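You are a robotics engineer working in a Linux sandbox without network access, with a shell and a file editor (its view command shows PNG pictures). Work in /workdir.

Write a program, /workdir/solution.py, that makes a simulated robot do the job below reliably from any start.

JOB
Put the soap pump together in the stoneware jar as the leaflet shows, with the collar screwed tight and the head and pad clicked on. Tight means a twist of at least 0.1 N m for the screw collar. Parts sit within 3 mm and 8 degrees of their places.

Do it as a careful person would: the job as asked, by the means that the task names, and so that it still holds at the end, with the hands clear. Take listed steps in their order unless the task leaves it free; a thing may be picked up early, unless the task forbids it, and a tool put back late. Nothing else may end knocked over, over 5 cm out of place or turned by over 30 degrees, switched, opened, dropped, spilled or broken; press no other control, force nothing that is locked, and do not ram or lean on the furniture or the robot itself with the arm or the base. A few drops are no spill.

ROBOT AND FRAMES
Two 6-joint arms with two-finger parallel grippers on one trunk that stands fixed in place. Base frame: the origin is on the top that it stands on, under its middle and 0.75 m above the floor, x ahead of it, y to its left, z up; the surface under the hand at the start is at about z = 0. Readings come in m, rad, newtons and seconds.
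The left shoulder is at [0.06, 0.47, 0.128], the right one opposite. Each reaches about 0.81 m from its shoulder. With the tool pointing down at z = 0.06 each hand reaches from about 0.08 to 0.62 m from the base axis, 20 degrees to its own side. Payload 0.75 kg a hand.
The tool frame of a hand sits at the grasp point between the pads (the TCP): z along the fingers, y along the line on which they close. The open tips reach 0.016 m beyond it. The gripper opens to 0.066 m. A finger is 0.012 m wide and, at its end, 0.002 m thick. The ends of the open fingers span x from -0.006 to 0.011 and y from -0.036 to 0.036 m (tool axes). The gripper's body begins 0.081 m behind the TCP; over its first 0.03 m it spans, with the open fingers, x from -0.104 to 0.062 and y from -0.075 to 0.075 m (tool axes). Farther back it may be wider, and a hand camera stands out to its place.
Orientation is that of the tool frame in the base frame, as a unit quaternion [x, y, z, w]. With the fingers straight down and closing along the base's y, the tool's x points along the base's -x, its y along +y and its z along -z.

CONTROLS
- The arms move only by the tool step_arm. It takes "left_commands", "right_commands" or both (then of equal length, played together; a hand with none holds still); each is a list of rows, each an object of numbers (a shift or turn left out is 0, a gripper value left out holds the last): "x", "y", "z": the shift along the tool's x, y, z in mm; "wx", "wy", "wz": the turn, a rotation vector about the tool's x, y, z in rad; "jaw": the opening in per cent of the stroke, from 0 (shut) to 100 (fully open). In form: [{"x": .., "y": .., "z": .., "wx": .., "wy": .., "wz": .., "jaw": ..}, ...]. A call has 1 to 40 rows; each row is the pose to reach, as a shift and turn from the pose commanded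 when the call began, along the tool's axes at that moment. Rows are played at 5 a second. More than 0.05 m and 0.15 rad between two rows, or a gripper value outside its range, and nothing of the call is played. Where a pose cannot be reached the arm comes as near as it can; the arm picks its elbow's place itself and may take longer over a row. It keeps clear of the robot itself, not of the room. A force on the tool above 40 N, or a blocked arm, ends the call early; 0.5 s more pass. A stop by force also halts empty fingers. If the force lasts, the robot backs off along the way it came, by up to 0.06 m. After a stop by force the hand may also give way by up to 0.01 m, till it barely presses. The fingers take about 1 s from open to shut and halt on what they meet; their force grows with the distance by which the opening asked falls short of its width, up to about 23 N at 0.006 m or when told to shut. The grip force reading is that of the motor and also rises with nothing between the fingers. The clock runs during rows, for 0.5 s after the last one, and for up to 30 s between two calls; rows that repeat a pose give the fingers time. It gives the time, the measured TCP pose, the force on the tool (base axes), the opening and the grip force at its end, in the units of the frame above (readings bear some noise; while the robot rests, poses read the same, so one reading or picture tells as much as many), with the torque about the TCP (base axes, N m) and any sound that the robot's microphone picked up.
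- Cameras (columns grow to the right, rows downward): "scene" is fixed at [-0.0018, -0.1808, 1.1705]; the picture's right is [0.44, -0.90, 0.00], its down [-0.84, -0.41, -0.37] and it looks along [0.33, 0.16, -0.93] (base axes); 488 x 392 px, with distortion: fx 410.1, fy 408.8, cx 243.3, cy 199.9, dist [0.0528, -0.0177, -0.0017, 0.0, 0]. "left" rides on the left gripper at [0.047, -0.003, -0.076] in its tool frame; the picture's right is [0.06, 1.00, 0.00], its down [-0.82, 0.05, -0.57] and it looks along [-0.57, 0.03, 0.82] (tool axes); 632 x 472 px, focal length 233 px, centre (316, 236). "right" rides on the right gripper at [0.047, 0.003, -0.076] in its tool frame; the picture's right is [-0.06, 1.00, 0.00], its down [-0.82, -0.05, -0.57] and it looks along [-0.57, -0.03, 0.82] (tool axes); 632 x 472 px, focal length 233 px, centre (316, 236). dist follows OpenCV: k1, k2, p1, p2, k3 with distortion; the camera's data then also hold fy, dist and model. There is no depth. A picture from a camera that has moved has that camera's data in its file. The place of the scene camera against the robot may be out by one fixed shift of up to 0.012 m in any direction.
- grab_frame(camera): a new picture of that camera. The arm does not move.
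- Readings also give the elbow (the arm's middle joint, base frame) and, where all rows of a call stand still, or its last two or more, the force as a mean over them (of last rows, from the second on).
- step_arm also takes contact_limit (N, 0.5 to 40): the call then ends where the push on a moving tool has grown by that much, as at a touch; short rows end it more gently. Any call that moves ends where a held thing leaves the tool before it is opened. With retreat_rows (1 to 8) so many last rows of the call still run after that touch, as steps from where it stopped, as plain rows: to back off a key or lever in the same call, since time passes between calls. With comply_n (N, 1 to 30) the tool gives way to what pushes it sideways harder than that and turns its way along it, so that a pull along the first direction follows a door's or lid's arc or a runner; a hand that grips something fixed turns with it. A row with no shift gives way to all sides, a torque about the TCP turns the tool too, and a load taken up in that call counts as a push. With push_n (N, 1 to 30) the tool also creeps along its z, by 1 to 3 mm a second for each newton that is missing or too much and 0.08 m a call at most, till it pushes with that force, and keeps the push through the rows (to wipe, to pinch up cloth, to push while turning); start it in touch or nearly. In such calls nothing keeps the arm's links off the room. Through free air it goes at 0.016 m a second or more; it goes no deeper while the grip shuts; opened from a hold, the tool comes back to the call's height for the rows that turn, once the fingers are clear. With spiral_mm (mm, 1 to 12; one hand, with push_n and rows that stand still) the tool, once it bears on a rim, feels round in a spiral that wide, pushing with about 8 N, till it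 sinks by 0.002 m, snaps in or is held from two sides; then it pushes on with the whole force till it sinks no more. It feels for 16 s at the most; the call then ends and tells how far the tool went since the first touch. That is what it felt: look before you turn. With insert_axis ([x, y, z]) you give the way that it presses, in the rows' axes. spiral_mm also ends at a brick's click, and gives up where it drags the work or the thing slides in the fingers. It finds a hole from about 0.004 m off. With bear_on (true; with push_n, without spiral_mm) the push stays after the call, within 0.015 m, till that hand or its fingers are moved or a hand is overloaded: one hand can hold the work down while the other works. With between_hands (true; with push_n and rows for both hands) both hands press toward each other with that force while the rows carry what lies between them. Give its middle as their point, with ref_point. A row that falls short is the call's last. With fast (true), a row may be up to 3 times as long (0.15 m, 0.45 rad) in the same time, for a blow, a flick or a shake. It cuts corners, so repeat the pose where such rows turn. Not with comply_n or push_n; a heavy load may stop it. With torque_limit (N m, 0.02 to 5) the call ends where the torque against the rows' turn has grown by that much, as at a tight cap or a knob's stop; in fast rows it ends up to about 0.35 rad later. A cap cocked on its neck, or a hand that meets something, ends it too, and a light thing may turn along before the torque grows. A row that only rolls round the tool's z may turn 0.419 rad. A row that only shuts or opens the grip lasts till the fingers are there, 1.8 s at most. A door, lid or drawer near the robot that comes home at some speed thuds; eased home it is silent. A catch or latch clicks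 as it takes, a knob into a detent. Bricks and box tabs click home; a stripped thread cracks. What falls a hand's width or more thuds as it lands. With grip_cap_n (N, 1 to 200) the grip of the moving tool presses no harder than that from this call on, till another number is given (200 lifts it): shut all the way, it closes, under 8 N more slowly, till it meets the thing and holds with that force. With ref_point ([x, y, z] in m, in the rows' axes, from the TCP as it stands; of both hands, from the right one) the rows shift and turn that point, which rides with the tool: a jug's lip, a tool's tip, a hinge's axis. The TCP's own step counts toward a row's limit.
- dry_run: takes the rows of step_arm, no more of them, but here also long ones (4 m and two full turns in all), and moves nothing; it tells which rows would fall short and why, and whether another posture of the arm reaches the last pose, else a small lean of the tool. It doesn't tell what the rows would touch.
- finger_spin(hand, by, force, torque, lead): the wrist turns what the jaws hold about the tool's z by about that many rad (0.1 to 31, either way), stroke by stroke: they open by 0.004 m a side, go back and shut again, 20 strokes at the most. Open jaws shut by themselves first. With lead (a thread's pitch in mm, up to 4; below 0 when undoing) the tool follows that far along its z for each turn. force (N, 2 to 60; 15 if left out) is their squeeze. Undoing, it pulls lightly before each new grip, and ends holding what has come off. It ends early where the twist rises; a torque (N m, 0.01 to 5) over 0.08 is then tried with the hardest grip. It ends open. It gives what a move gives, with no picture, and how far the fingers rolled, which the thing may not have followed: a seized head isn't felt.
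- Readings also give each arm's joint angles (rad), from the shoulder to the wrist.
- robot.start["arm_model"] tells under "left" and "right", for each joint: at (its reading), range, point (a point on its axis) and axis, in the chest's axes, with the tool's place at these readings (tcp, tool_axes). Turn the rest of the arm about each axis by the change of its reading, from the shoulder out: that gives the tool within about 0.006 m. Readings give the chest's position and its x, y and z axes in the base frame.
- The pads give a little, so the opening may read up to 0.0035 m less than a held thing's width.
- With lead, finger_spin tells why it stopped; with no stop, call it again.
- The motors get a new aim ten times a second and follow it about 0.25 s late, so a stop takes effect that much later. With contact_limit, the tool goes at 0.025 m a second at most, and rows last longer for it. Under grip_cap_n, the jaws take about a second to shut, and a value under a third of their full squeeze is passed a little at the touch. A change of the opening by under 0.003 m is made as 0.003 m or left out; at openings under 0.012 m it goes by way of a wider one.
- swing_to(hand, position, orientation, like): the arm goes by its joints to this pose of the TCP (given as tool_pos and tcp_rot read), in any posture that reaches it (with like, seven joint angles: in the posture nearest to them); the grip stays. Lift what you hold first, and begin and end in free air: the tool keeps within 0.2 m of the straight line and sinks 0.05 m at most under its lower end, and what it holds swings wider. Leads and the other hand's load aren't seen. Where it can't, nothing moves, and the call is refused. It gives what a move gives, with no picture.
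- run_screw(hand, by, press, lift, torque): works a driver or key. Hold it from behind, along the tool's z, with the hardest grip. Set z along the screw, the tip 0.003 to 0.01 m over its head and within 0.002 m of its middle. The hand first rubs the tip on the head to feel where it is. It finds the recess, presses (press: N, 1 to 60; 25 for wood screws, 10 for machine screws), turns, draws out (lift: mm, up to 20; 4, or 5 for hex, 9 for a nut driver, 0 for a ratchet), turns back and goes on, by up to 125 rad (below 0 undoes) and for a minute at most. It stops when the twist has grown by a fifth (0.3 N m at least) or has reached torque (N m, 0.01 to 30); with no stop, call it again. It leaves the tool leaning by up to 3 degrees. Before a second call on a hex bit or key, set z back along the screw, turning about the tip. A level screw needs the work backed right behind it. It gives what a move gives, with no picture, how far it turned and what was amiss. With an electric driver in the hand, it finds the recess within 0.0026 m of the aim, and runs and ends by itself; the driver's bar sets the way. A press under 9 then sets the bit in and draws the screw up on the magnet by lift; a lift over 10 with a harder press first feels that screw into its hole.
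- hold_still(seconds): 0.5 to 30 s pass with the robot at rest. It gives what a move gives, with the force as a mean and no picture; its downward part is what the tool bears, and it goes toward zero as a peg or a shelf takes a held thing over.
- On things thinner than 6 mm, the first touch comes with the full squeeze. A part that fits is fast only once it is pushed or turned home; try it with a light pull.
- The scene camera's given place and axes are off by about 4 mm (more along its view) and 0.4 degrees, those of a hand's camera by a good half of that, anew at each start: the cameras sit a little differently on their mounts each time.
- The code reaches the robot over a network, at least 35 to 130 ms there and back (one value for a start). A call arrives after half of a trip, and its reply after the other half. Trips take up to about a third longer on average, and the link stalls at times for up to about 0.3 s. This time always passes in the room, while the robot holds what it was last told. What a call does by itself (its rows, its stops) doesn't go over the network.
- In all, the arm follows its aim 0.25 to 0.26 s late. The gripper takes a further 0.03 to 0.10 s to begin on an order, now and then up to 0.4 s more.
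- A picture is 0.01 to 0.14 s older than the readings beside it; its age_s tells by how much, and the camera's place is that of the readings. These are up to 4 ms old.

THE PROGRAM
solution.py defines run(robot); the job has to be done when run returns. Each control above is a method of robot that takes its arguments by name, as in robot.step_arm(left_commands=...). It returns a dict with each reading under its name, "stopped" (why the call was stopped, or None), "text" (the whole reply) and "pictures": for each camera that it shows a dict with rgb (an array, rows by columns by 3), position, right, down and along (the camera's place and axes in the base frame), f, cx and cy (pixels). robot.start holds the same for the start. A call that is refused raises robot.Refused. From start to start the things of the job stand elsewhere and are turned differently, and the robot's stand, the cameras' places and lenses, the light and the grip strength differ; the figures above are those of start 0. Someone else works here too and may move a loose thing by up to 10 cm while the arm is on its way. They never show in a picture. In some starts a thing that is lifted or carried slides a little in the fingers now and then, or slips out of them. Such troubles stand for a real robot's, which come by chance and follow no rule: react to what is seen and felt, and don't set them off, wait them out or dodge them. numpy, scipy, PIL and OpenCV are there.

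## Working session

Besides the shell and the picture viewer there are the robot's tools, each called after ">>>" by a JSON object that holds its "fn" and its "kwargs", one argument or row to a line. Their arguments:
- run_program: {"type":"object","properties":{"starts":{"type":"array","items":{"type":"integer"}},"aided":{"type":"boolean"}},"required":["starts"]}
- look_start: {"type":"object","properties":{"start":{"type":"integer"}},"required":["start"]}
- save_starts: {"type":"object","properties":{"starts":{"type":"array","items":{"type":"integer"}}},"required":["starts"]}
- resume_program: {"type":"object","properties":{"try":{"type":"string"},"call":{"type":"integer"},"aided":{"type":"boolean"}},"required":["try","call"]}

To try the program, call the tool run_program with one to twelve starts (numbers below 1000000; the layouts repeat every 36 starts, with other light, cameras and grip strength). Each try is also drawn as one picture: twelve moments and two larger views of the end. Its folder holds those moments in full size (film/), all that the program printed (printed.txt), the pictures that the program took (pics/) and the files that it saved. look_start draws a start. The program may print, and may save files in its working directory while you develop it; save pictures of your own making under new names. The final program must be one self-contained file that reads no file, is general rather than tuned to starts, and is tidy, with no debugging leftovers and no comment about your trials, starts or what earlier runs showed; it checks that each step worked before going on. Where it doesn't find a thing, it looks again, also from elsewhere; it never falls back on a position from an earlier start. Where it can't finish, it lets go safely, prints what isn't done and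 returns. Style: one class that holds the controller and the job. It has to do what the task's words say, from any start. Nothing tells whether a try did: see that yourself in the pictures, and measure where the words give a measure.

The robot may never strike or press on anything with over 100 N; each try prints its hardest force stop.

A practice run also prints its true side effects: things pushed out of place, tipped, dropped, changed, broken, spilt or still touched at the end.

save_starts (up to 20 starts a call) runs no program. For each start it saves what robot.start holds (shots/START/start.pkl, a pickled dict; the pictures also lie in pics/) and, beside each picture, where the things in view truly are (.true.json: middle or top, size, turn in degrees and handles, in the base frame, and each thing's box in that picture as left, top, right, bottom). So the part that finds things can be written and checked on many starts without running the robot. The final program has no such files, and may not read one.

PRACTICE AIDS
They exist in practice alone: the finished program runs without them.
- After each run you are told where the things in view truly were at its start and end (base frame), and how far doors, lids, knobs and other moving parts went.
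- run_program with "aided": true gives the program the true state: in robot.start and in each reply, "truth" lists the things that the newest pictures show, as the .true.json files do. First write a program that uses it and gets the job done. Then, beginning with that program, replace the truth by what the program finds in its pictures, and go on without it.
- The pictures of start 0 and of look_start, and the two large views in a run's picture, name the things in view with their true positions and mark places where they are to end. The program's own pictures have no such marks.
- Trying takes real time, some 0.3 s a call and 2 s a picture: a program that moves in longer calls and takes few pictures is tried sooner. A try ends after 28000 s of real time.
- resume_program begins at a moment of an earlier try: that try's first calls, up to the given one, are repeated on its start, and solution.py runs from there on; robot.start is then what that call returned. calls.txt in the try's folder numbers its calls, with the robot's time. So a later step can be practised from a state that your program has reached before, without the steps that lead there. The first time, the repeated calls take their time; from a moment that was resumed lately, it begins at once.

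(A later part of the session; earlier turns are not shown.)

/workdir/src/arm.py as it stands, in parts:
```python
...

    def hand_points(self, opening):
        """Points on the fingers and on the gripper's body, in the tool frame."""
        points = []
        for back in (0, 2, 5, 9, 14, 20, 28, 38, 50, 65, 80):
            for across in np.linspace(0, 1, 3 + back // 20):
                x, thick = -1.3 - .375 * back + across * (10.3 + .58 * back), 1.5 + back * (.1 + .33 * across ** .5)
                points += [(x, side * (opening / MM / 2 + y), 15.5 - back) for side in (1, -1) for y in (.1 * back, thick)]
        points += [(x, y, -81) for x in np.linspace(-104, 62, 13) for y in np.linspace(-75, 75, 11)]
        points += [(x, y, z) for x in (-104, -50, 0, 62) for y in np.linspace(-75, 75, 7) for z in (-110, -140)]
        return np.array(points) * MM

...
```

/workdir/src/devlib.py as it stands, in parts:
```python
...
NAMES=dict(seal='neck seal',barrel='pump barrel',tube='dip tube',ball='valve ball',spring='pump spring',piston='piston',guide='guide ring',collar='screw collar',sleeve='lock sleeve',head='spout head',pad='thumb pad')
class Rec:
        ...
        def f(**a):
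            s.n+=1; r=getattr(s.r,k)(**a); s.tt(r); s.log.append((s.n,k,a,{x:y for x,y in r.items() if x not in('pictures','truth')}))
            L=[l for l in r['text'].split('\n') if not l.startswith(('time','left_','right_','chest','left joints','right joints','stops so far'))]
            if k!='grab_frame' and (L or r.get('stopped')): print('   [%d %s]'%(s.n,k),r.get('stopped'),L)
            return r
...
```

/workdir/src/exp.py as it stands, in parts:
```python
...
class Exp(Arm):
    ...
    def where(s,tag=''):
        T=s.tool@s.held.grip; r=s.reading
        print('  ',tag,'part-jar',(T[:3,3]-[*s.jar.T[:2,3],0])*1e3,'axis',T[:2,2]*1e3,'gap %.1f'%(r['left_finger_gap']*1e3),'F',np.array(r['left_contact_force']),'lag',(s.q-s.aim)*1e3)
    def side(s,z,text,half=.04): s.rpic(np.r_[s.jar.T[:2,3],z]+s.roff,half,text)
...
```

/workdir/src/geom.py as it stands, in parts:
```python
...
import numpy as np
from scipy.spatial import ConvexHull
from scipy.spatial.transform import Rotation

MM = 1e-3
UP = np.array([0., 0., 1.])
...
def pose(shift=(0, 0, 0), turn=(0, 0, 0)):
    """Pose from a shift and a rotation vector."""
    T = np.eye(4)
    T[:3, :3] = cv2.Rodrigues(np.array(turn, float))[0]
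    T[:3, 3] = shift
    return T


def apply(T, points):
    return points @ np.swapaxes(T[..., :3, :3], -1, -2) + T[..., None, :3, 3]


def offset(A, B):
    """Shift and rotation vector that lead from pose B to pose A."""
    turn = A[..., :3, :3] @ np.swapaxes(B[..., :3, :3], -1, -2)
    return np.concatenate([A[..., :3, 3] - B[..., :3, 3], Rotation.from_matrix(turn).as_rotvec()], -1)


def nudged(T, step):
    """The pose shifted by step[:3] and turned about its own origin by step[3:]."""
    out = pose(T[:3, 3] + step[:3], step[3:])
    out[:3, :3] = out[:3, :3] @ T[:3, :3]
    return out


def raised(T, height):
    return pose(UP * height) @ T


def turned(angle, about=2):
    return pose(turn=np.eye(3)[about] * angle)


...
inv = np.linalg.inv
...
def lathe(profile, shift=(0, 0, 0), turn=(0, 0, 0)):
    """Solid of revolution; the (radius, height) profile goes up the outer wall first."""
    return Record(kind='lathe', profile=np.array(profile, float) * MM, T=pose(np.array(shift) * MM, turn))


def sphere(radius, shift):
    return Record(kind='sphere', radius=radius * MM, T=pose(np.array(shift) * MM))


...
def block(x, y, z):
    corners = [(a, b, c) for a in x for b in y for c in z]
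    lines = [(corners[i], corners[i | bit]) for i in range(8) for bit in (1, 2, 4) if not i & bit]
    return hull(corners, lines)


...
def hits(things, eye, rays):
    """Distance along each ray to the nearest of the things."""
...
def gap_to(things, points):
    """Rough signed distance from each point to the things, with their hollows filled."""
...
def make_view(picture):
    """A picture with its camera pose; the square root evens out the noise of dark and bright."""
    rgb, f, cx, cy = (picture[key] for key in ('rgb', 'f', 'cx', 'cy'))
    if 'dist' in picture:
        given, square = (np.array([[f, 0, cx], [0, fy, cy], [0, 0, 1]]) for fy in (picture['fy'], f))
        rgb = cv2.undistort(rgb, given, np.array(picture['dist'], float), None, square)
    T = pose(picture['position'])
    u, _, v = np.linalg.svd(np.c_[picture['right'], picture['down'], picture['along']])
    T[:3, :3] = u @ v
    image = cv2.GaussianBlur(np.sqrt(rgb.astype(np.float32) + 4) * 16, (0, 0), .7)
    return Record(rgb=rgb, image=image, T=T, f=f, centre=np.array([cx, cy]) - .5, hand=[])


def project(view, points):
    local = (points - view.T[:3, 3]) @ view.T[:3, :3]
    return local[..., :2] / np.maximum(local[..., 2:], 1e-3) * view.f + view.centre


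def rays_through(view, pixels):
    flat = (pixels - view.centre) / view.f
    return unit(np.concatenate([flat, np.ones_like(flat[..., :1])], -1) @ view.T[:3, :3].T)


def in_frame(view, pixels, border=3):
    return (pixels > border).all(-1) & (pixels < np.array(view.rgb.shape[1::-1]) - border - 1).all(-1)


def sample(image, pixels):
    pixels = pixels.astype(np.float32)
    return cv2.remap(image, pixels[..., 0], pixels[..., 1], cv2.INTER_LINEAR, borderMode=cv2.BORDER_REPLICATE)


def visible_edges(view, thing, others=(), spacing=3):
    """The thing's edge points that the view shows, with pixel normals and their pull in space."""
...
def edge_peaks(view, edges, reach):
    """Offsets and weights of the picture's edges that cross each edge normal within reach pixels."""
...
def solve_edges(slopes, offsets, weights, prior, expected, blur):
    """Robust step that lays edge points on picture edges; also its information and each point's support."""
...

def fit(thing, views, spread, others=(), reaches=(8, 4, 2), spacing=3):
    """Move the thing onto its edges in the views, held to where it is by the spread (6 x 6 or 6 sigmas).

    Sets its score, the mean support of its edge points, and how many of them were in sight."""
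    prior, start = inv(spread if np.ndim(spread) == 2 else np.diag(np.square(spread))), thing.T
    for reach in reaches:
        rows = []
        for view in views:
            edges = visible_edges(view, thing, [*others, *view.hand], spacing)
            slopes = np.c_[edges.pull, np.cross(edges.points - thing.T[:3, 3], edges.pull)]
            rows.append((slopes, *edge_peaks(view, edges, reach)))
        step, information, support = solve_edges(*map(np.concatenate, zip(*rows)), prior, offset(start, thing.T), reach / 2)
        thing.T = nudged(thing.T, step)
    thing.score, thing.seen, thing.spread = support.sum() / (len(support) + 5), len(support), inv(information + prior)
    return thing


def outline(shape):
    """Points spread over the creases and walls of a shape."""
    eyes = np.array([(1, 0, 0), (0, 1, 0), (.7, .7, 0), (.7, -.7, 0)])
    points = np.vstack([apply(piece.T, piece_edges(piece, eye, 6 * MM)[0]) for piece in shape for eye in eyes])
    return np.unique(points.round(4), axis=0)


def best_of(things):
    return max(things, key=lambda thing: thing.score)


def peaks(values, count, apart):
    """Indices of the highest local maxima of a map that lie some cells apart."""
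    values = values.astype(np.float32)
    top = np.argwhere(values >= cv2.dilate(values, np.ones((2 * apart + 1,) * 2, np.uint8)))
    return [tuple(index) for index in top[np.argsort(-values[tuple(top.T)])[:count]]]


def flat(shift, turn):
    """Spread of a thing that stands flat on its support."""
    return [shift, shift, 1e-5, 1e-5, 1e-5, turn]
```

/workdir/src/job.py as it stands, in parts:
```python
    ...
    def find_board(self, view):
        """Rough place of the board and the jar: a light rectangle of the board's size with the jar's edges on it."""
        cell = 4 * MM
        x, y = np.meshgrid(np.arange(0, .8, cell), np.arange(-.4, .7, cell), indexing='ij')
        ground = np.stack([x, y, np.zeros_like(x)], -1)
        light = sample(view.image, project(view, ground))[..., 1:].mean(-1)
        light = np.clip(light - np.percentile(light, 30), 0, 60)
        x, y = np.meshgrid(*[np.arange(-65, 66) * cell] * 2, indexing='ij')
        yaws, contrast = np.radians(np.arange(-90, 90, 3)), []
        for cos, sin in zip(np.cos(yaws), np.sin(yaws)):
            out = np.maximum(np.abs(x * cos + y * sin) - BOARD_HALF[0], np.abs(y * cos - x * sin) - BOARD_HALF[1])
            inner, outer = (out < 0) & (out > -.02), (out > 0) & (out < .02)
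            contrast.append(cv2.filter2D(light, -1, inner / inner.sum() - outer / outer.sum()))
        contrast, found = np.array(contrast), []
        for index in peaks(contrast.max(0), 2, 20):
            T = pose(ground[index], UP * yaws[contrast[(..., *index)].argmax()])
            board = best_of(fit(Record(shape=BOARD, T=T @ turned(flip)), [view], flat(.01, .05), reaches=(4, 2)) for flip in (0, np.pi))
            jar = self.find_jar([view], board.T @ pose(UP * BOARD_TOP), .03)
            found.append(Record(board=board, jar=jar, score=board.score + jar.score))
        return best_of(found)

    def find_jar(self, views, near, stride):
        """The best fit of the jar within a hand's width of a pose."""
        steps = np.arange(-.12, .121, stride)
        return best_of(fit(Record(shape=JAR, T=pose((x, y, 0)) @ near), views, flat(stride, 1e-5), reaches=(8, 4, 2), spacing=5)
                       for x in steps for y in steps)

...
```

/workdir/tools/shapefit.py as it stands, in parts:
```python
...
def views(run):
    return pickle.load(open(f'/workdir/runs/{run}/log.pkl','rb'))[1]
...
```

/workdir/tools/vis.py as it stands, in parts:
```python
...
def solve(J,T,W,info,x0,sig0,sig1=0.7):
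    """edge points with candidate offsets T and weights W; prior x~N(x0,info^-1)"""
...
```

```bash
cd /workdir
cp -r src src_old
cat > src/parts.py <<'E'
from geom import *
#--
# ---------------------------------------------------------------- the things of the job

BOARD_TOP = 7 * MM
BOARD_HALF = np.array([135, 195]) * MM
PEGS = [(-95, 85, 4.3, 12), (-100, 15, 4.4, 12), (-100, -50, 8.9, 12.9), (-95, -105, 6.1, 16), (75, -132.6, 4.5, 15),
        (-95, 155, 10.5, 15)]
BOARD = [block((-135, 135), (-195, 195), (0, 6.5)), block((55, 95), (80.5, 185.5), (7, 42.5)),
         *(lathe([(radius, 7), (radius, top), (0, top)], (x, y, 0)) for x, y, radius, top in PEGS)]
JAR = [lathe([(48, 0), (52, 4.8), (52, 83.6), (46.1, 97.1), (18.6, 104.1), (18.6, 118), (14.8, 118), (14.8, 98)])]
LABEL_HEIGHTS = np.array([37, 54]) * MM
LABEL_WIDTH = np.radians(68)
THREAD_PITCH = 3.75 * MM

# Each part stands on the origin of its own frame, the way up it is built in; tab and spout point along x.
SHAPES = dict(
    seal=[lathe([(12.7, 0), (13.4, 0), (14.6, 1.5), (14.6, 7.3), (18.5, 7.3), (18.5, 11.8), (13.6, 11.8), (12.7, 10.8), (12.7, 0)])],
    barrel=[lathe([(4.5, 0), (7, 0), (12.3, 10), (12.3, 60), (18.2, 60), (18.2, 64), (11, 64), (10.1, 63), (10.1, 10), (4.5, 4)])],
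    tube=[lathe([(0, 0), (3.8, 0), (3.8, 56), (9.5, 56), (9.5, 66), (4, 66), (4, 56)])],
    ball=[sphere(7, (0, 0, 7))],
    spring=[lathe([(9.5, 0), (9.5, 28), (7.9, 28), (7.9, 0), (9.5, 0)])],
    piston=[lathe([(0, 0), (9.9, 0), (9.9, 10), (5.5, 10), (5.5, 62), (0, 62)])],
    guide=[lathe([(9.4, 0), (9.4, 5), (16, 5), (16, 8.8), (9.8, 8.8), (9.8, 19), (5.9, 19), (5.9, 0), (9.4, 0)])],
    collar=[lathe([(22.3, 0), (22.3, 27), (10.2, 27), (10.2, 24), (19.5, 24), (19.5, 0), (22.3, 0)])],
    sleeve=[lathe([(11, 0), (11, 14), (5.9, 14), (5.9, 0), (11, 0)]), block((10.8, 22), (-2, 2), (0, 14))],
    head=[lathe([(7.2, 0), (12, 0), (12, 27), (11, 28), (4.5, 28), (4.5, 33), (0, 33), (0, 17), (6, 17), (6, 1.2), (7.2, 0)]),
          lathe([(4.1, 11), (4.1, 42)], (0, 0, 21.8), (0, np.pi / 2, 0)),
          lathe([(4.1, 0), (4.1, 10.3), (0, 10.3)], (42, 0, 21.8), (0, np.radians(139), 0))],
    pad=[lathe([(5, 6), (5, 0), (15, 0), (15, 9.3), (13.5, 11), (0, 11)])])

# Colours, against that of the board: red and blue tint, their spread, and the range of lightness.
COLOURS = dict(orange=(.27, -.24, .05, -.5, .2), blue=(-.16, .14, .04, -.5, .3), yellow=(.09, -.32, .07, -.5, .3),
               green=(-.23, -.16, .06, -.8, .2), red=(.52, -.06, .1, -.9, .2), white=(.02, -.02, .025, .12, 1),
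               black=(.015, .005, .035, -2, -.27), steel=(.01, 0, .06, -2, 1), table=(.17, -.13, .07, -2, .3))

# The leaflet's order. Lengths in mm: the height and width at which a part is gripped; the height of its foot over
# the jar's when seated; how deep it is led into or onto its base; the jaw opening for pressing it home, if it needs that.
STEPS = [
    # name      colour    grip    width  base      seat  lead  press
    ('seal',   'orange', (10.5,), 6,    'jar',    110,  5,    30),
    ('barrel', 'white',  (62,),   36.4, 'seal',   62,   58,   27),
    ('tube',   'blue',   (63,),   19,   'barrel', 16,   58,   None),
    ('ball',   'steel',  (7,),    14,   'barrel', 81,   2,    None),
    ('spring', 'steel',  (21,),   19,   'barrel', 82,   15,   None),
    ('piston', 'yellow', (52,),   11,   'barrel', 109,  10,   2),
    ('guide',  'green',  (15,),   19.6, 'piston', 121,  50,   None),
    ('collar', 'black',  (18,),   44.6, 'piston', 106,  60,   None),
    ('sleeve', 'red',    (8,),    22,   'piston', 140,  31,   None),
    ('head',   'black',  (7, 10), 24,   'piston', 154,  16,   2),
    ('pad',    'white',  (6,),    30,   'head',   182,  5,    2)]

# Hand camera in the tool frame, and the middle between the ends of the fingers.
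MOUNT = pose(np.array([45.9, -2.7, -75.4]) * MM, (-.4905, -.46166, 1.45962))
TIP = np.array([3.8, 0, 15.5]) * MM
TOOL_DOWN = pose(turn=(0, np.pi, 0))
FULL_OPENING = 66 * MM
JOINTS = [0, 1, 3, 4, 5, 6]


def make_part(name, colour, grip, width, base, seat, lead, press):
    points = outline(SHAPES[name])
    low, high = points.min(0), points.max(0)
    return Record(name=name, shape=SHAPES[name], outline=points, middle=(low + high) / 2, height=high[2], colour=colour,
                  grip_heights=np.array(grip) * MM, width=width * MM, base=base, seat=seat * MM, lead=lead * MM,
                  press=press and press * MM, keyed=len(SHAPES[name]) > 1, T=None, grip=None, views=[], on_jar=False)
E
python3 - <<'E'
s=open('/workdir/src/geom.py').read()
a=s.index("def fit("); b=s.index("def outline")
s=s[:a]+'''def fit(thing, views, spread, others=(), reaches=(8, 4, 2), spacing=3, floor=None):
    """Move the thing onto its edges in the views, held to where it is by the spread (6 x 6 or 6 sigmas).

    With floor, which gives the height of points over their support, the thing is also made to rest on that.
    Sets its score, the mean support of its edge points, and how many of them were in sight."""
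    held, start = inv(spread if np.ndim(spread) == 2 else np.diag(np.square(spread))), thing.T
    for reach in reaches:
        rows, prior, expected = [], held, offset(start, thing.T)
        for view in views:
            edges = visible_edges(view, thing, [*others, *view.hand], spacing)
            slopes = np.c_[edges.pull, np.cross(edges.points - thing.T[:3, 3], edges.pull)]
            rows.append((slopes, *edge_peaks(view, edges, reach)))
        if floor:
            points = apply(thing.T, thing.outline)
            heights = floor(points) / (.15 * MM)
            slope = np.r_[UP, np.cross(points[heights.argmin()] - thing.T[:3, 3], UP)] / (.15 * MM)
            prior = held + np.outer(slope, slope)
            expected = np.linalg.solve(prior, held @ expected - slope * heights.min())
        step, information, support = solve_edges(*map(np.concatenate, zip(*rows)), prior, expected, reach / 2)
        thing.T = nudged(thing.T, step)
    thing.score, thing.seen = support.sum() / (len(support) + 5), len(support)
    return thing


'''+s[b:]
s=s.replace('''    eyes = np.array([(1, 0, 0), (0, 1, 0), (.7, .7, 0), (.7, -.7, 0)])
''','''    eyes = np.array([(1, 0, 0), (0, 1, 0), (.7, .7, 0), (.7, -.7, 0), (0, 0, 1)])
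''')
s=s.replace('''    return cv2.remap(image, pixels[..., 0]''','''    return cv2.remap(image, pixels[..., 0]''')
s+='''

def variant(thing, T):
    """A copy of the thing at another pose."""
    return Record(**{**vars(thing), 'T': T})


def tilt(T):
    return np.arccos(np.clip(T[..., 2, 2], -1, 1))


def heading(T):
    return np.arctan2(T[..., 1, 0], T[..., 0, 0])


def wrapped(angle):
    return (angle + np.pi) % (2 * np.pi) - np.pi


def angles(step, start=0, stop=360):
    return np.radians(np.arange(start, stop, step))
'''
s=s.replace("    return points @ np.swapaxes(T[..., :3, :3], -1, -2) + T[..., None, :3, 3]\n","""    moved = np.atleast_2d(points) @ np.swapaxes(T[..., :3, :3], -1, -2) + T[..., None, :3, 3]
    return moved[..., 0, :] if np.ndim(points) == 1 else moved
""")
open('/workdir/src/geom.py','w').write(s)
E
cat > src/find.py <<'E'
from arm import *
class Find(Arm):
#--
    # ------------------------------------------------------------ finding things

    def find_board(self, view):
        """Rough place of the board and the jar: a light rectangle of the board's size with the jar's edges on it."""
        cell = 4 * MM
        x, y = np.meshgrid(np.arange(0, .8, cell), np.arange(-.4, .7, cell), indexing='ij')
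        ground = np.stack([x, y, np.zeros_like(x)], -1)
        light = sample(view.image, project(view, ground))[..., 1:].mean(-1)
        light = np.clip(light - np.percentile(light, 30), 0, 60)
        x, y = np.meshgrid(*[np.arange(-65, 66) * cell] * 2, indexing='ij')
        yaws, contrast = angles(3, -90, 90), []
        for cos, sin in zip(np.cos(yaws), np.sin(yaws)):
            out = np.maximum(np.abs(x * cos + y * sin) - BOARD_HALF[0], np.abs(y * cos - x * sin) - BOARD_HALF[1])
            inner, outer = (out < 0) & (out > -.02), (out > 0) & (out < .02)
            contrast.append(cv2.filter2D(light, -1, inner / inner.sum() - outer / outer.sum()))
        contrast, found = np.array(contrast), []
        for index in peaks(contrast.max(0), 2, 20):
            T = pose(ground[index], UP * yaws[contrast[(..., *index)].argmax()])
            board = best_of(fit(Record(shape=BOARD[:2], T=T @ turned(flip)), [view], flat(.01, .05), reaches=(4, 2))
                            for flip in (0, np.pi))
            jar = self.find_jar([view], raised(board.T, BOARD_TOP), .03)
            found.append(Record(board=board, jar=jar, score=board.score + jar.score))
        return best_of(found)

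    def find_jar(self, views, near, stride):
        """The best fit of the jar within a hand's width of a pose."""
        steps = np.arange(-.12, .121, stride)
        return best_of(fit(Record(shape=JAR, T=pose((x, y, 0)) @ near), views, flat(stride, 1e-5), spacing=5)
                       for x in steps for y in steps)

    def height_over_floor(self, points):
        """Signed distance of points from the table or the board's plate."""
        beside = (np.abs((points - self.board.T[:3, 3]) @ self.board.T[:3, :2]) - BOARD_HALF).max(-1)
        return np.minimum(points[..., 2], np.maximum(beside, points[..., 2] - BOARD_TOP))

    def board_colour(self, view):
        points = apply(self.board.T, np.array([(x, y, BOARD_TOP) for x in np.linspace(-.9, .9, 12) * BOARD_HALF[0]
                                               for y in np.linspace(-.9, .9, 16) * BOARD_HALF[1]]))
        pixels = project(view, points)
        return np.median(sample(view.image, pixels[None])[0, self.in_sight(view, pixels[None])[0]], 0)

    def in_sight(self, view, pixels):
        """Which of a grid of pixels lie in the picture and show neither the hand nor the jar."""
        if view.covered is None:
            grid = np.stack(np.meshgrid(*(np.arange(0, size, 4.) for size in view.rgb.shape[1::-1])), -1)
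            depth = hits([*view.hand, self.jar], view.T[:3, 3], rays_through(view, grid.reshape(-1, 2)))
            view.covered = cv2.dilate(np.isfinite(depth).reshape(grid.shape[:2]).astype(np.float32), np.ones((3, 3)))
        return in_frame(view, pixels) & (sample(view.covered, pixels / 4) < .5)

    def likeness(self, view, pixels, colour):
        """How well a grid of pixels matches a colour, from 0 to 1; steel also has to glitter."""
        red, blue, spread, darkest, lightest = COLOURS[colour]
        tone = np.log(sample(view.image, pixels) / self.white)
        match = np.exp(-.5 * (((tone[..., ::2] - tone[..., 1:2] - (red, blue)) / spread) ** 2).sum(-1))
        if colour == 'steel':
            glitter = sample(view.glitter, pixels) / self.white.mean()
            return match * glitter ** 2 / (glitter ** 2 + .04 ** 2)
        return match * np.interp(tone.mean(-1), (darkest - .08, darkest, lightest, lightest + .08), (0, 1, 1, 0))

    def colour_contrast(self, part, views, others):
        """How much more of the part's colour the views show within its outline than around it."""
        inner, outer = [[0]], [[0]]
        for view in views:
            corners, eye = project(view, apply(part.T, part.outline)), view.T[:3, 3]
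            low, high = corners.min(0), corners.max(0)
            pixels = np.stack(np.meshgrid(*np.linspace(1.2 * low - .2 * high, 1.2 * high - .2 * low, 20).T), -1).reshape(-1, 2)
            rays, match = rays_through(view, pixels), self.likeness(view, pixels[None], part.colour)[0]
            own, other = hits([part], eye, rays), hits([*others, *view.hand], eye, rays)
            clear = in_frame(view, pixels) & np.isinf(own) & np.isinf(hits(view.hand, eye, rays))
            inner.append(match[in_frame(view, pixels) & (own < other)])
            outer.append(match[clear])
        return np.concatenate(inner).mean() - np.concatenate(outer).mean()

    def match(self, part, T, views, spread, reaches=(8, 4, 2), resting=True):
        """A copy of the part fitted from pose T on, scored by its edges and its colour."""
        others = self.neighbours(part, T)
        guess = fit(variant(part, T), views, spread, others, reaches, floor=self.height_over_floor if resting else None)
        guess.edges, guess.contrast = guess.score, self.colour_contrast(guess, views, others)
        guess.score += guess.contrast / 2
        return guess

    def neighbours(self, part, T):
        """The things that may hide a part at pose T."""
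        return [thing for thing in self.known(part) if thing in (self.board, self.jar) or np.linalg.norm((thing.T - T)[:2, 3]) < .06]

    def refine(self, part, T, views, tries, resting=True):
        """The best of several fits from around pose T."""
        spread = np.repeat([3 * MM, .2 * (part.name != 'ball') + 1e-5], 3)
        centre = pose(part.middle)
        starts = [nudged(T @ centre, self.random.normal(size=6) * spread * .8 * (i > 0)) @ inv(centre) for i in range(tries)]
        return best_of(self.match(part, start, views, spread, resting=resting) for start in starts)

    def spots(self, part, views):
        """Places on the table where the views agree on the part's colour, the likeliest first."""
        cell = 3 * MM
        x, y = np.meshgrid(*(np.arange(-half, half, cell) + middle for half, middle in zip(BOARD_HALF + .25, self.board.T[:2, 3])))
        ground = np.stack([x, y, np.zeros_like(x)], -1)
        size, maps = part.outline[:, :2].std() / cell, []
        for height in np.arange(.01, part.height + .008, .01):
            total, count = 0, 0
            for view in views:
                pixels = project(view, ground + UP * height)
                seen = self.in_sight(view, pixels) * np.exp(-np.linalg.norm(ground - view.T[:3, 3], axis=-1) / .25)
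                blurred = cv2.GaussianBlur(self.likeness(view, pixels, part.colour), (0, 0), 1)
                total, count = total + seen * np.sqrt(blurred), count + seen
            level = (total / (count + .15)) ** 2
            maps.append(cv2.GaussianBlur(level, (0, 0), size * .7) - cv2.GaussianBlur(level, (0, 0), size * 2.5))
        score = np.max(maps, 0)
        taken = gap_to([thing for thing in self.known(part) if thing is not self.board], ground + UP * .012) < 2 * MM
        score = np.where(taken, 0, score)
        return [ground[index] for index in peaks(score, 7, 4) if score[index] > max(.2 * score.max(), .01)]

    def ways_to_lie(self, part):
        """Turns in which the part can rest: upright, on its head or on its side."""
        if part.name == 'ball':
            return [np.eye(4)]
        standing = [turned(spin) @ turned(flip, 0) for spin in angles(45 if part.keyed else 360) for flip in (0, np.pi)]
        return standing + [turned(spin) @ turned(side, 0) for spin in angles(30) for side in (np.pi / 2, -np.pi / 2)[:1 + part.keyed]]

    def laid(self, part, turn, spot):
        """Pose of the part, turned so, with its middle over a spot and resting on what is there."""
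        T = pose((*spot[:2], .1)) @ turn @ pose(-part.middle)
        points = apply(T, part.outline)
        return raised(T, -(points[:, 2] - BOARD_TOP * (self.height_over_floor(points * (1, 1, 0) + UP * MM) < 0)).min())

    def search(self, part, views):
        """Seek the part in the views; tells whether it was found."""
        found = []
        for spot in self.spots(part, views):
            middle = spot + UP * (BOARD_TOP + part.height / 2)
            near = [view for view in views if self.in_sight(view, project(view, middle)[None, None]).all()]
            near = sorted(near, key=lambda view: np.linalg.norm(view.T[:3, 3] - spot))[:4]
            if near:
                spread = [6 * MM] * 3 + [.15 * (part.name != 'ball') + 1e-5] * 3
                guesses = [self.match(part, self.laid(part, turn, spot), near[:3], spread, (8, 4)) for turn in self.ways_to_lie(part)]
                guesses.sort(key=lambda guess: .02 * tilt(guess.T) - guess.score)
                guesses = [self.refine(part, guess.T, near, 5) for guess in guesses[:3]]
                for guess in guesses:
                    guess.views, guess.score = near, guess.score - .015 * tilt(guess.T) - .15 / len(near) ** 2
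                found.append(best_of(guesses))
        self.found = found
        if not found or best_of(found).score < .5:
            return False
        part.T, part.views = best_of(found).T, best_of(found).views
        return True

    def map_clutter(self, views):
        """Distance field of what stands beside the board: the space that no view shows to be bare table."""
        low = np.r_[self.board.T[:2, 3] - BOARD_HALF.max() - .2, 0]
        cells = low + np.moveaxis(np.mgrid[:80, :80, :22], 0, -1) * CLUTTER_CELL
        points, seen, bare = cells.reshape(6400, -1, 3), 0, 0
        for view in views:
            pixels, eye = project(view, points), view.T[:3, 3]
            on_table = eye + (points - eye) * eye[2] / np.maximum(eye[2] - points[..., 2:], MM)
            empty = (self.likeness(view, pixels, 'table') > .5) | (self.height_over_floor(on_table * (1, 1, 0) + UP * MM) < 0)
            shown = self.in_sight(view, pixels)
            seen, bare = seen + shown, bare + (shown & empty)
        solid = (seen >= 2) & (bare == 0) & (points[..., 2] > .015) & (gap_to(self.known(), points) > .012)
        solid = np.maximum.accumulate(solid.reshape(cells.shape[:3])[..., ::-1], 2)[..., ::-1]
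        self.clutter = Record(low=low, distance=(distance_transform_edt(~solid) - .5) * CLUTTER_CELL)
E
python3 - <<'E'
s=open('/workdir/src/geom.py').read()
s=s.replace("from scipy.spatial import ConvexHull\n","from scipy.ndimage import distance_transform_edt, map_coordinates\nfrom scipy.spatial import ConvexHull\n")
s=s.replace('''    return Record(rgb=rgb, image=image, T=T, f=f, centre=np.array([cx, cy]) - .5, hand=[])
''','''    return Record(rgb=rgb, image=image, glitter=glitter_of(image), T=T, f=f, centre=np.array([cx, cy]) - .5, hand=[], covered=None)


def glitter_of(image):
    """Strength of small spots and corners, which straight edges lack."""
    return np.sqrt(np.maximum(cv2.cornerMinEigenVal(image.mean(-1), 5), 0))
''')
open('/workdir/src/geom.py','w').write(s)
s=open('/workdir/src/parts.py').read()
s=s.replace("JOINTS = [0, 1, 3, 4, 5, 6]\n","JOINTS = [0, 1, 3, 4, 5, 6]\nCLUTTER_CELL = 10 * MM\n")
open('/workdir/src/parts.py','w').write(s)
s=open('/workdir/src/arm.py').read()
s=s.replace('''    def hand_points(self, opening):''','''    def known(self, without=None):
        """The board, the jar and the parts whose places are known and that are not in the hand."""
        left_out = [part.name for part in (without, self.held) if part]
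        return [self.board, self.jar] + [part for part in self.parts.values() if part.T is not None and part.name not in left_out]

    def hand_points(self, opening):''')
open('/workdir/src/arm.py','w').write(s)
s=open('/workdir/src/find.py').read()
s=s.replace("if thing in (self.board, self.jar) or np.linalg.norm((thing.T - T)[:2, 3]) < .06]","if thing is self.board or thing is self.jar\n                or np.linalg.norm((thing.T - T)[:2, 3]) < .06]")
open('/workdir/src/find.py','w').write(s)
E
cat > tools/sv.py <<'E'
import sys; sys.path.insert(0,'/workdir/src')
from find import *
from devlib import *
def load(path,cls=Find):
    d,truth,D=pickle.load(open(path,'rb')); s=object.__new__(cls); s.__dict__.update(d); s.board.shape=BOARD
    for v in s.views: v.image=cv2.GaussianBlur(np.sqrt(v.rgb.astype(np.float32)+4)*16,(0,0),.7); v.glitter=glitter_of(v.image); v.covered=None
    s.true={n:Record(c=apply(D,np.array(truth[t]['centre'])),tilt=truth[t]['tilt'],yaw=truth[t]['yaw']) for n,t in NAMES.items() if t in truth}
    s.parts={r[0]:make_part(*r) for r in STEPS}; s.random=np.random.default_rng(0); s.white=s.board_colour(s.views[0])
    return s
E
cat > /tmp/a.py <<'E'
import sys; sys.path.insert(0,'/workdir/tools')
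from sv import *
for i in map(int,sys.argv[1:]):
    s=load(f'/workdir/runs/021_start{i}/survey.pkl'); print(i)
    for n in sorted(s.parts,key=lambda n:s.parts[n].colour in('black','steel')):
        p=s.parts[n]; t0=time.time(); ok=s.search(p,s.views[:5]); t=s.true[n]
        if not ok: print('  ',n,'NOT FOUND',[round(f.score,2) for f in s.found]); continue
        print('  %-6s'%n,'err',(apply(p.T,p.middle)-t.c)*1e3,'tilt %d/%d'%(np.degrees(tilt(p.T)),t.tilt),' '.join('%.2f+%.2f%s'%(f.edges,f.contrast,'*' if f.T is p.T else '') for f in s.found),'%.0fs'%(time.time()-t0))
    s.map_clutter(s.views[:5]); h=(s.clutter.distance<0).sum(2); cv2.imwrite(f'/tmp/h{i}.png',cv2.resize(cv2.applyColorMap((h*11).astype(np.uint8),cv2.COLORMAP_TURBO)[::-1,::-1],None,fx=5,fy=5,interpolation=0))
E
export OMP_NUM_THREADS=1; (python3 /tmp/a.py 14 19 >/tmp/o1 2>&1 & python3 /tmp/a.py 28 29 >/tmp/o2 2>&1; wait); cat /tmp/o1 /tmp/o2
```

```text
14
   seal NOT FOUND [np.float64(0.34), np.float64(0.11)]
  barrel err [2.1 1.1 0.4] tilt 3/0 0.32+0.31 0.72+0.57* 0.25+0.25 0.30+0.21 0.34+0.07 0.40+0.26 0.29+0.28 8s
  tube   err [ 0.7 -0.2  0.1] tilt 2/0 0.67+0.62* 1s
  piston err [-0.1  0.3  0.2] tilt 1/0 0.76+0.56* 0.22+0.16 0.25+0.26 0.34+0.07 0.40+0.13 0.54+0.09 0.31+0.06 2s
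  guide  err [-0.1  0.5 -0.3] tilt 0/0 0.69+0.66* 0.58+0.08 1s
  sleeve err [-0.8  0.5  0.3] tilt 31/33 0.72+0.68* 1s
  pad    err [-0.   0.6 -0. ] tilt 2/0 0.69+0.58* 0.31+0.58 0.29+0.18 0.55+-0.21 0.31+0.24 0.51+0.57 0.52+0.01 3s
  ball   err [ 0.1  3.2 -0. ] tilt 0/0 0.40+0.40* 0.47+0.25 0.41+0.17 0.27+0.15 0.41+0.23 0.29+0.20 0.30+0.23 1s
  spring err [103.7  94.   -2.7] tilt 97/0 0.27+0.21 0.33+0.13 0.40+0.06 0.18+0.09 0.37+0.13 0.24+0.13 0.49+0.09* 6s
  collar err [-176.3  252.1    2.9] tilt 97/0 0.29+0.34 0.28+0.32 0.15+0.24 0.29+0.36 0.20+0.48 0.44+0.28* 0.25+0.41 5s
  head   err [-0.4 -0.4  1. ] tilt 90/90 0.24+0.32 0.55+0.58* 0.35+0.25 0.14+0.38 0.19+0.28 0.27+0.51 0.31+0.25 12s
19
  seal   err [-0.4  0.5  0.3] tilt 1/0 0.33+0.15 0.80+0.53* 0.09+0.21 0.11+0.07 0.11+0.06 5s
  barrel err [190.6 -97.7 -19.9] tilt 91/0 0.33+0.37 0.29+0.38 0.38+0.14 0.23+0.17 0.29+0.28 0.21+0.05 0.40+0.33* 6s
  tube   err [1.3 2.2 0.3] tilt 3/0 0.69+0.64* 2s
  piston err [-0.2 -0.3  0.2] tilt 1/0 0.81+0.60* 0.27+0.25 0.46+0.42 0.43+0.16 0.31+0.23 0.40+-0.02 0.44+0.26 3s
  guide  err [-0.3  0.5 -0.2] tilt 1/0 0.73+0.66* 1s
  sleeve err [-0.5  0.   0.4] tilt 2/0 0.77+0.57* 2s
  pad    err [-0.1  0.7  0.1] tilt 2/0 0.71+0.71* 0.48+0.36 0.62+0.25 0.31+0.61 0.62+-0.24 0.22+0.13 0.12+0.16 4s
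  ball   err [-0.8  0.2 -0. ] tilt 0/66 0.61+0.48* 0.51+0.25 0.32+0.32 0.51+0.09 0.39+0.18 0.40+0.26 0.69+0.10 1s
  spring err [ 0.3 -0.1  0.4] tilt 2/0 0.28+0.30 0.77+0.55* 0.39+0.18 0.37+0.16 0.36+0.17 0.31+0.13 0.28+0.12 5s
  collar err [-0.  -0.1  0.3] tilt 1/0 0.33+0.38 0.24+0.21 0.24+0.50 0.35+0.29 0.29+0.55 0.21+0.22 0.80+0.44* 5s
  head   err [-5.8 -1.8  2.3] tilt 81/90 0.37+0.35* 0.18+0.24 0.25+0.27 0.33+0.35 0.28+0.42 0.28+0.47 0.34+0.29 9s
28
  seal   err [0.2 0.1 0.3] tilt 2/0 0.26+0.18 0.71+0.57* 0.03+0.24 2s
  barrel err [-0.   1.7  0.2] tilt 1/0 0.32+0.39 0.66+0.58* 0.21+0.23 0.30+0.12 0.19+0.29 0.14+-0.02 0.33+0.12 5s
  tube   err [-3.7  1.2  0.3] tilt 6/0 0.65+0.68* 1s
  piston err [-0.   0.3  0.2] tilt 1/0 0.73+0.60* 0.13+0.30 0.34+0.12 0.23+0.05 0.39+0.15 0.23+0.04 2s
  guide  err [-0.1  0.6  0.9] tilt 34/36 0.63+0.67* 0.56+0.05 1s
  sleeve err [ 0.1 -0.1  0.7] tilt 11/11 0.65+0.63* 2s
  pad    err [0.2 0.5 0.1] tilt 2/0 0.65+0.68* 0.28+0.58 0.60+-0.21 0.21+0.23 0.32+0.15 0.40+0.08 0.37+0.02 3s
  ball   err [ 0.3 -0.3  0. ] tilt 0/0 0.65+0.40* 0.41+0.28 0.41+0.05 0.31+-0.01 0.28+0.22 0.28+0.14 0.31+0.08 1s
  spring err [-0.5  0.6  0.6] tilt 3/0 0.50+0.41* 0.28+0.13 0.27+0.16 0.32+0.16 0.34+0.09 0.15+0.07 0.27+0.15 6s
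  collar err [0.2 0.5 0.2] tilt 1/0 0.28+0.33 0.72+0.45* 0.18+0.20 0.32+0.37 0.15+0.28 0.38+0.32 0.18+0.51 4s
   head NOT FOUND [np.float64(0.41), np.float64(0.31), np.float64(0.36), np.float64(0.3), np.float64(0.27), np.float64(0.33), np.float64(0.28)]
29
  seal   err [-0.1  0.3  0.3] tilt 1/0 0.26+0.19 0.72+0.53* 2s
  barrel err [0.9 1.1 0.2] tilt 1/0 0.32+0.42 0.69+0.56* 0.29+0.25 0.31+0.10 0.38+0.05 0.14+0.10 0.34+0.04 4s
  tube   err [-1.8  0.9  0.3] tilt 3/0 0.66+0.68* 1s
  piston err [-0.1 -0.   0.1] tilt 0/0 0.74+0.62* 0.17+0.29 0.23+-0.05 0.51+-0.06 0.37+-0.00 0.44+0.18 0.40+0.07 2s
  guide  err [0.6 0.2 2.8] tilt 6/6 0.60+0.64* 0.60+0.24 1s
  sleeve err [ 39.3 -49.1   6.3] tilt 24/0 0.65+0.63* 1s
  pad    err [0.1 0.6 0.1] tilt 2/0 0.66+0.74* 0.30+0.59 0.63+-0.19 0.27+0.11 0.49+0.14 0.20+0.18 0.33+0.30 4s
  ball   err [0. 0. 0.] tilt 0/0 0.55+0.42* 0.44+0.31 0.53+0.31 0.43+0.26 0.40+0.20 0.32+0.13 0.25+0.21 2s
  spring err [-0.1  0.8  1.9] tilt 96/90 0.58+0.51* 0.21+0.23 0.29+0.14 0.31+0.20 0.30+0.19 0.23+0.15 0.35+0.02 8s
  collar err [ 0.2 -0.5 -0.4] tilt 14/13 0.27+0.37 0.14+0.40 0.33+0.38 0.21+0.28 0.63+0.48* 0.25+0.53 0.28+0.46 6s
   head NOT FOUND [np.float64(0.41), np.float64(0.26), np.float64(0.3), np.float64(0.31), np.float64(0.39), np.float64(0.4), np.float64(0.42)]
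```

```bash
cd /workdir; ls; wc -l src/*.py tools/*.py; ls runs
```

```text
pics
runs
shots
solution.py
src
src_old
start0
tools
view
  269 src/arm.py
   36 src/devlib.py
   85 src/exp.py
  164 src/find.py
  345 src/geom.py
   47 src/job.py
   67 src/parts.py
   13 tools/an1.py
   17 tools/an2.py
   17 tools/an3.py
   12 tools/an4.py
   54 tools/an5.py
   31 tools/an6.py
   17 tools/an7.py
   44 tools/ba.py
   71 tools/ba2.py
   57 tools/dev.py
   46 tools/kin.py
    7 tools/mont.py
   29 tools/shapefit.py
    9 tools/sv.py
   14 tools/tab.py
   16 tools/tri.py
  182 tools/vis.py
 1649 total
002_start1
004_start0
005_start0
006_start0
007_start1
007_start5
008_start2
009_start0
009_start3
010_start0
011_start0
012_start0
013_start0
014_start0
015_start0
016_start0
017_start0
018_start0
019_start0
020_start0
021_start13
021_start14
021_start19
021_start20
021_start24
021_start28
021_start29
021_start4
```

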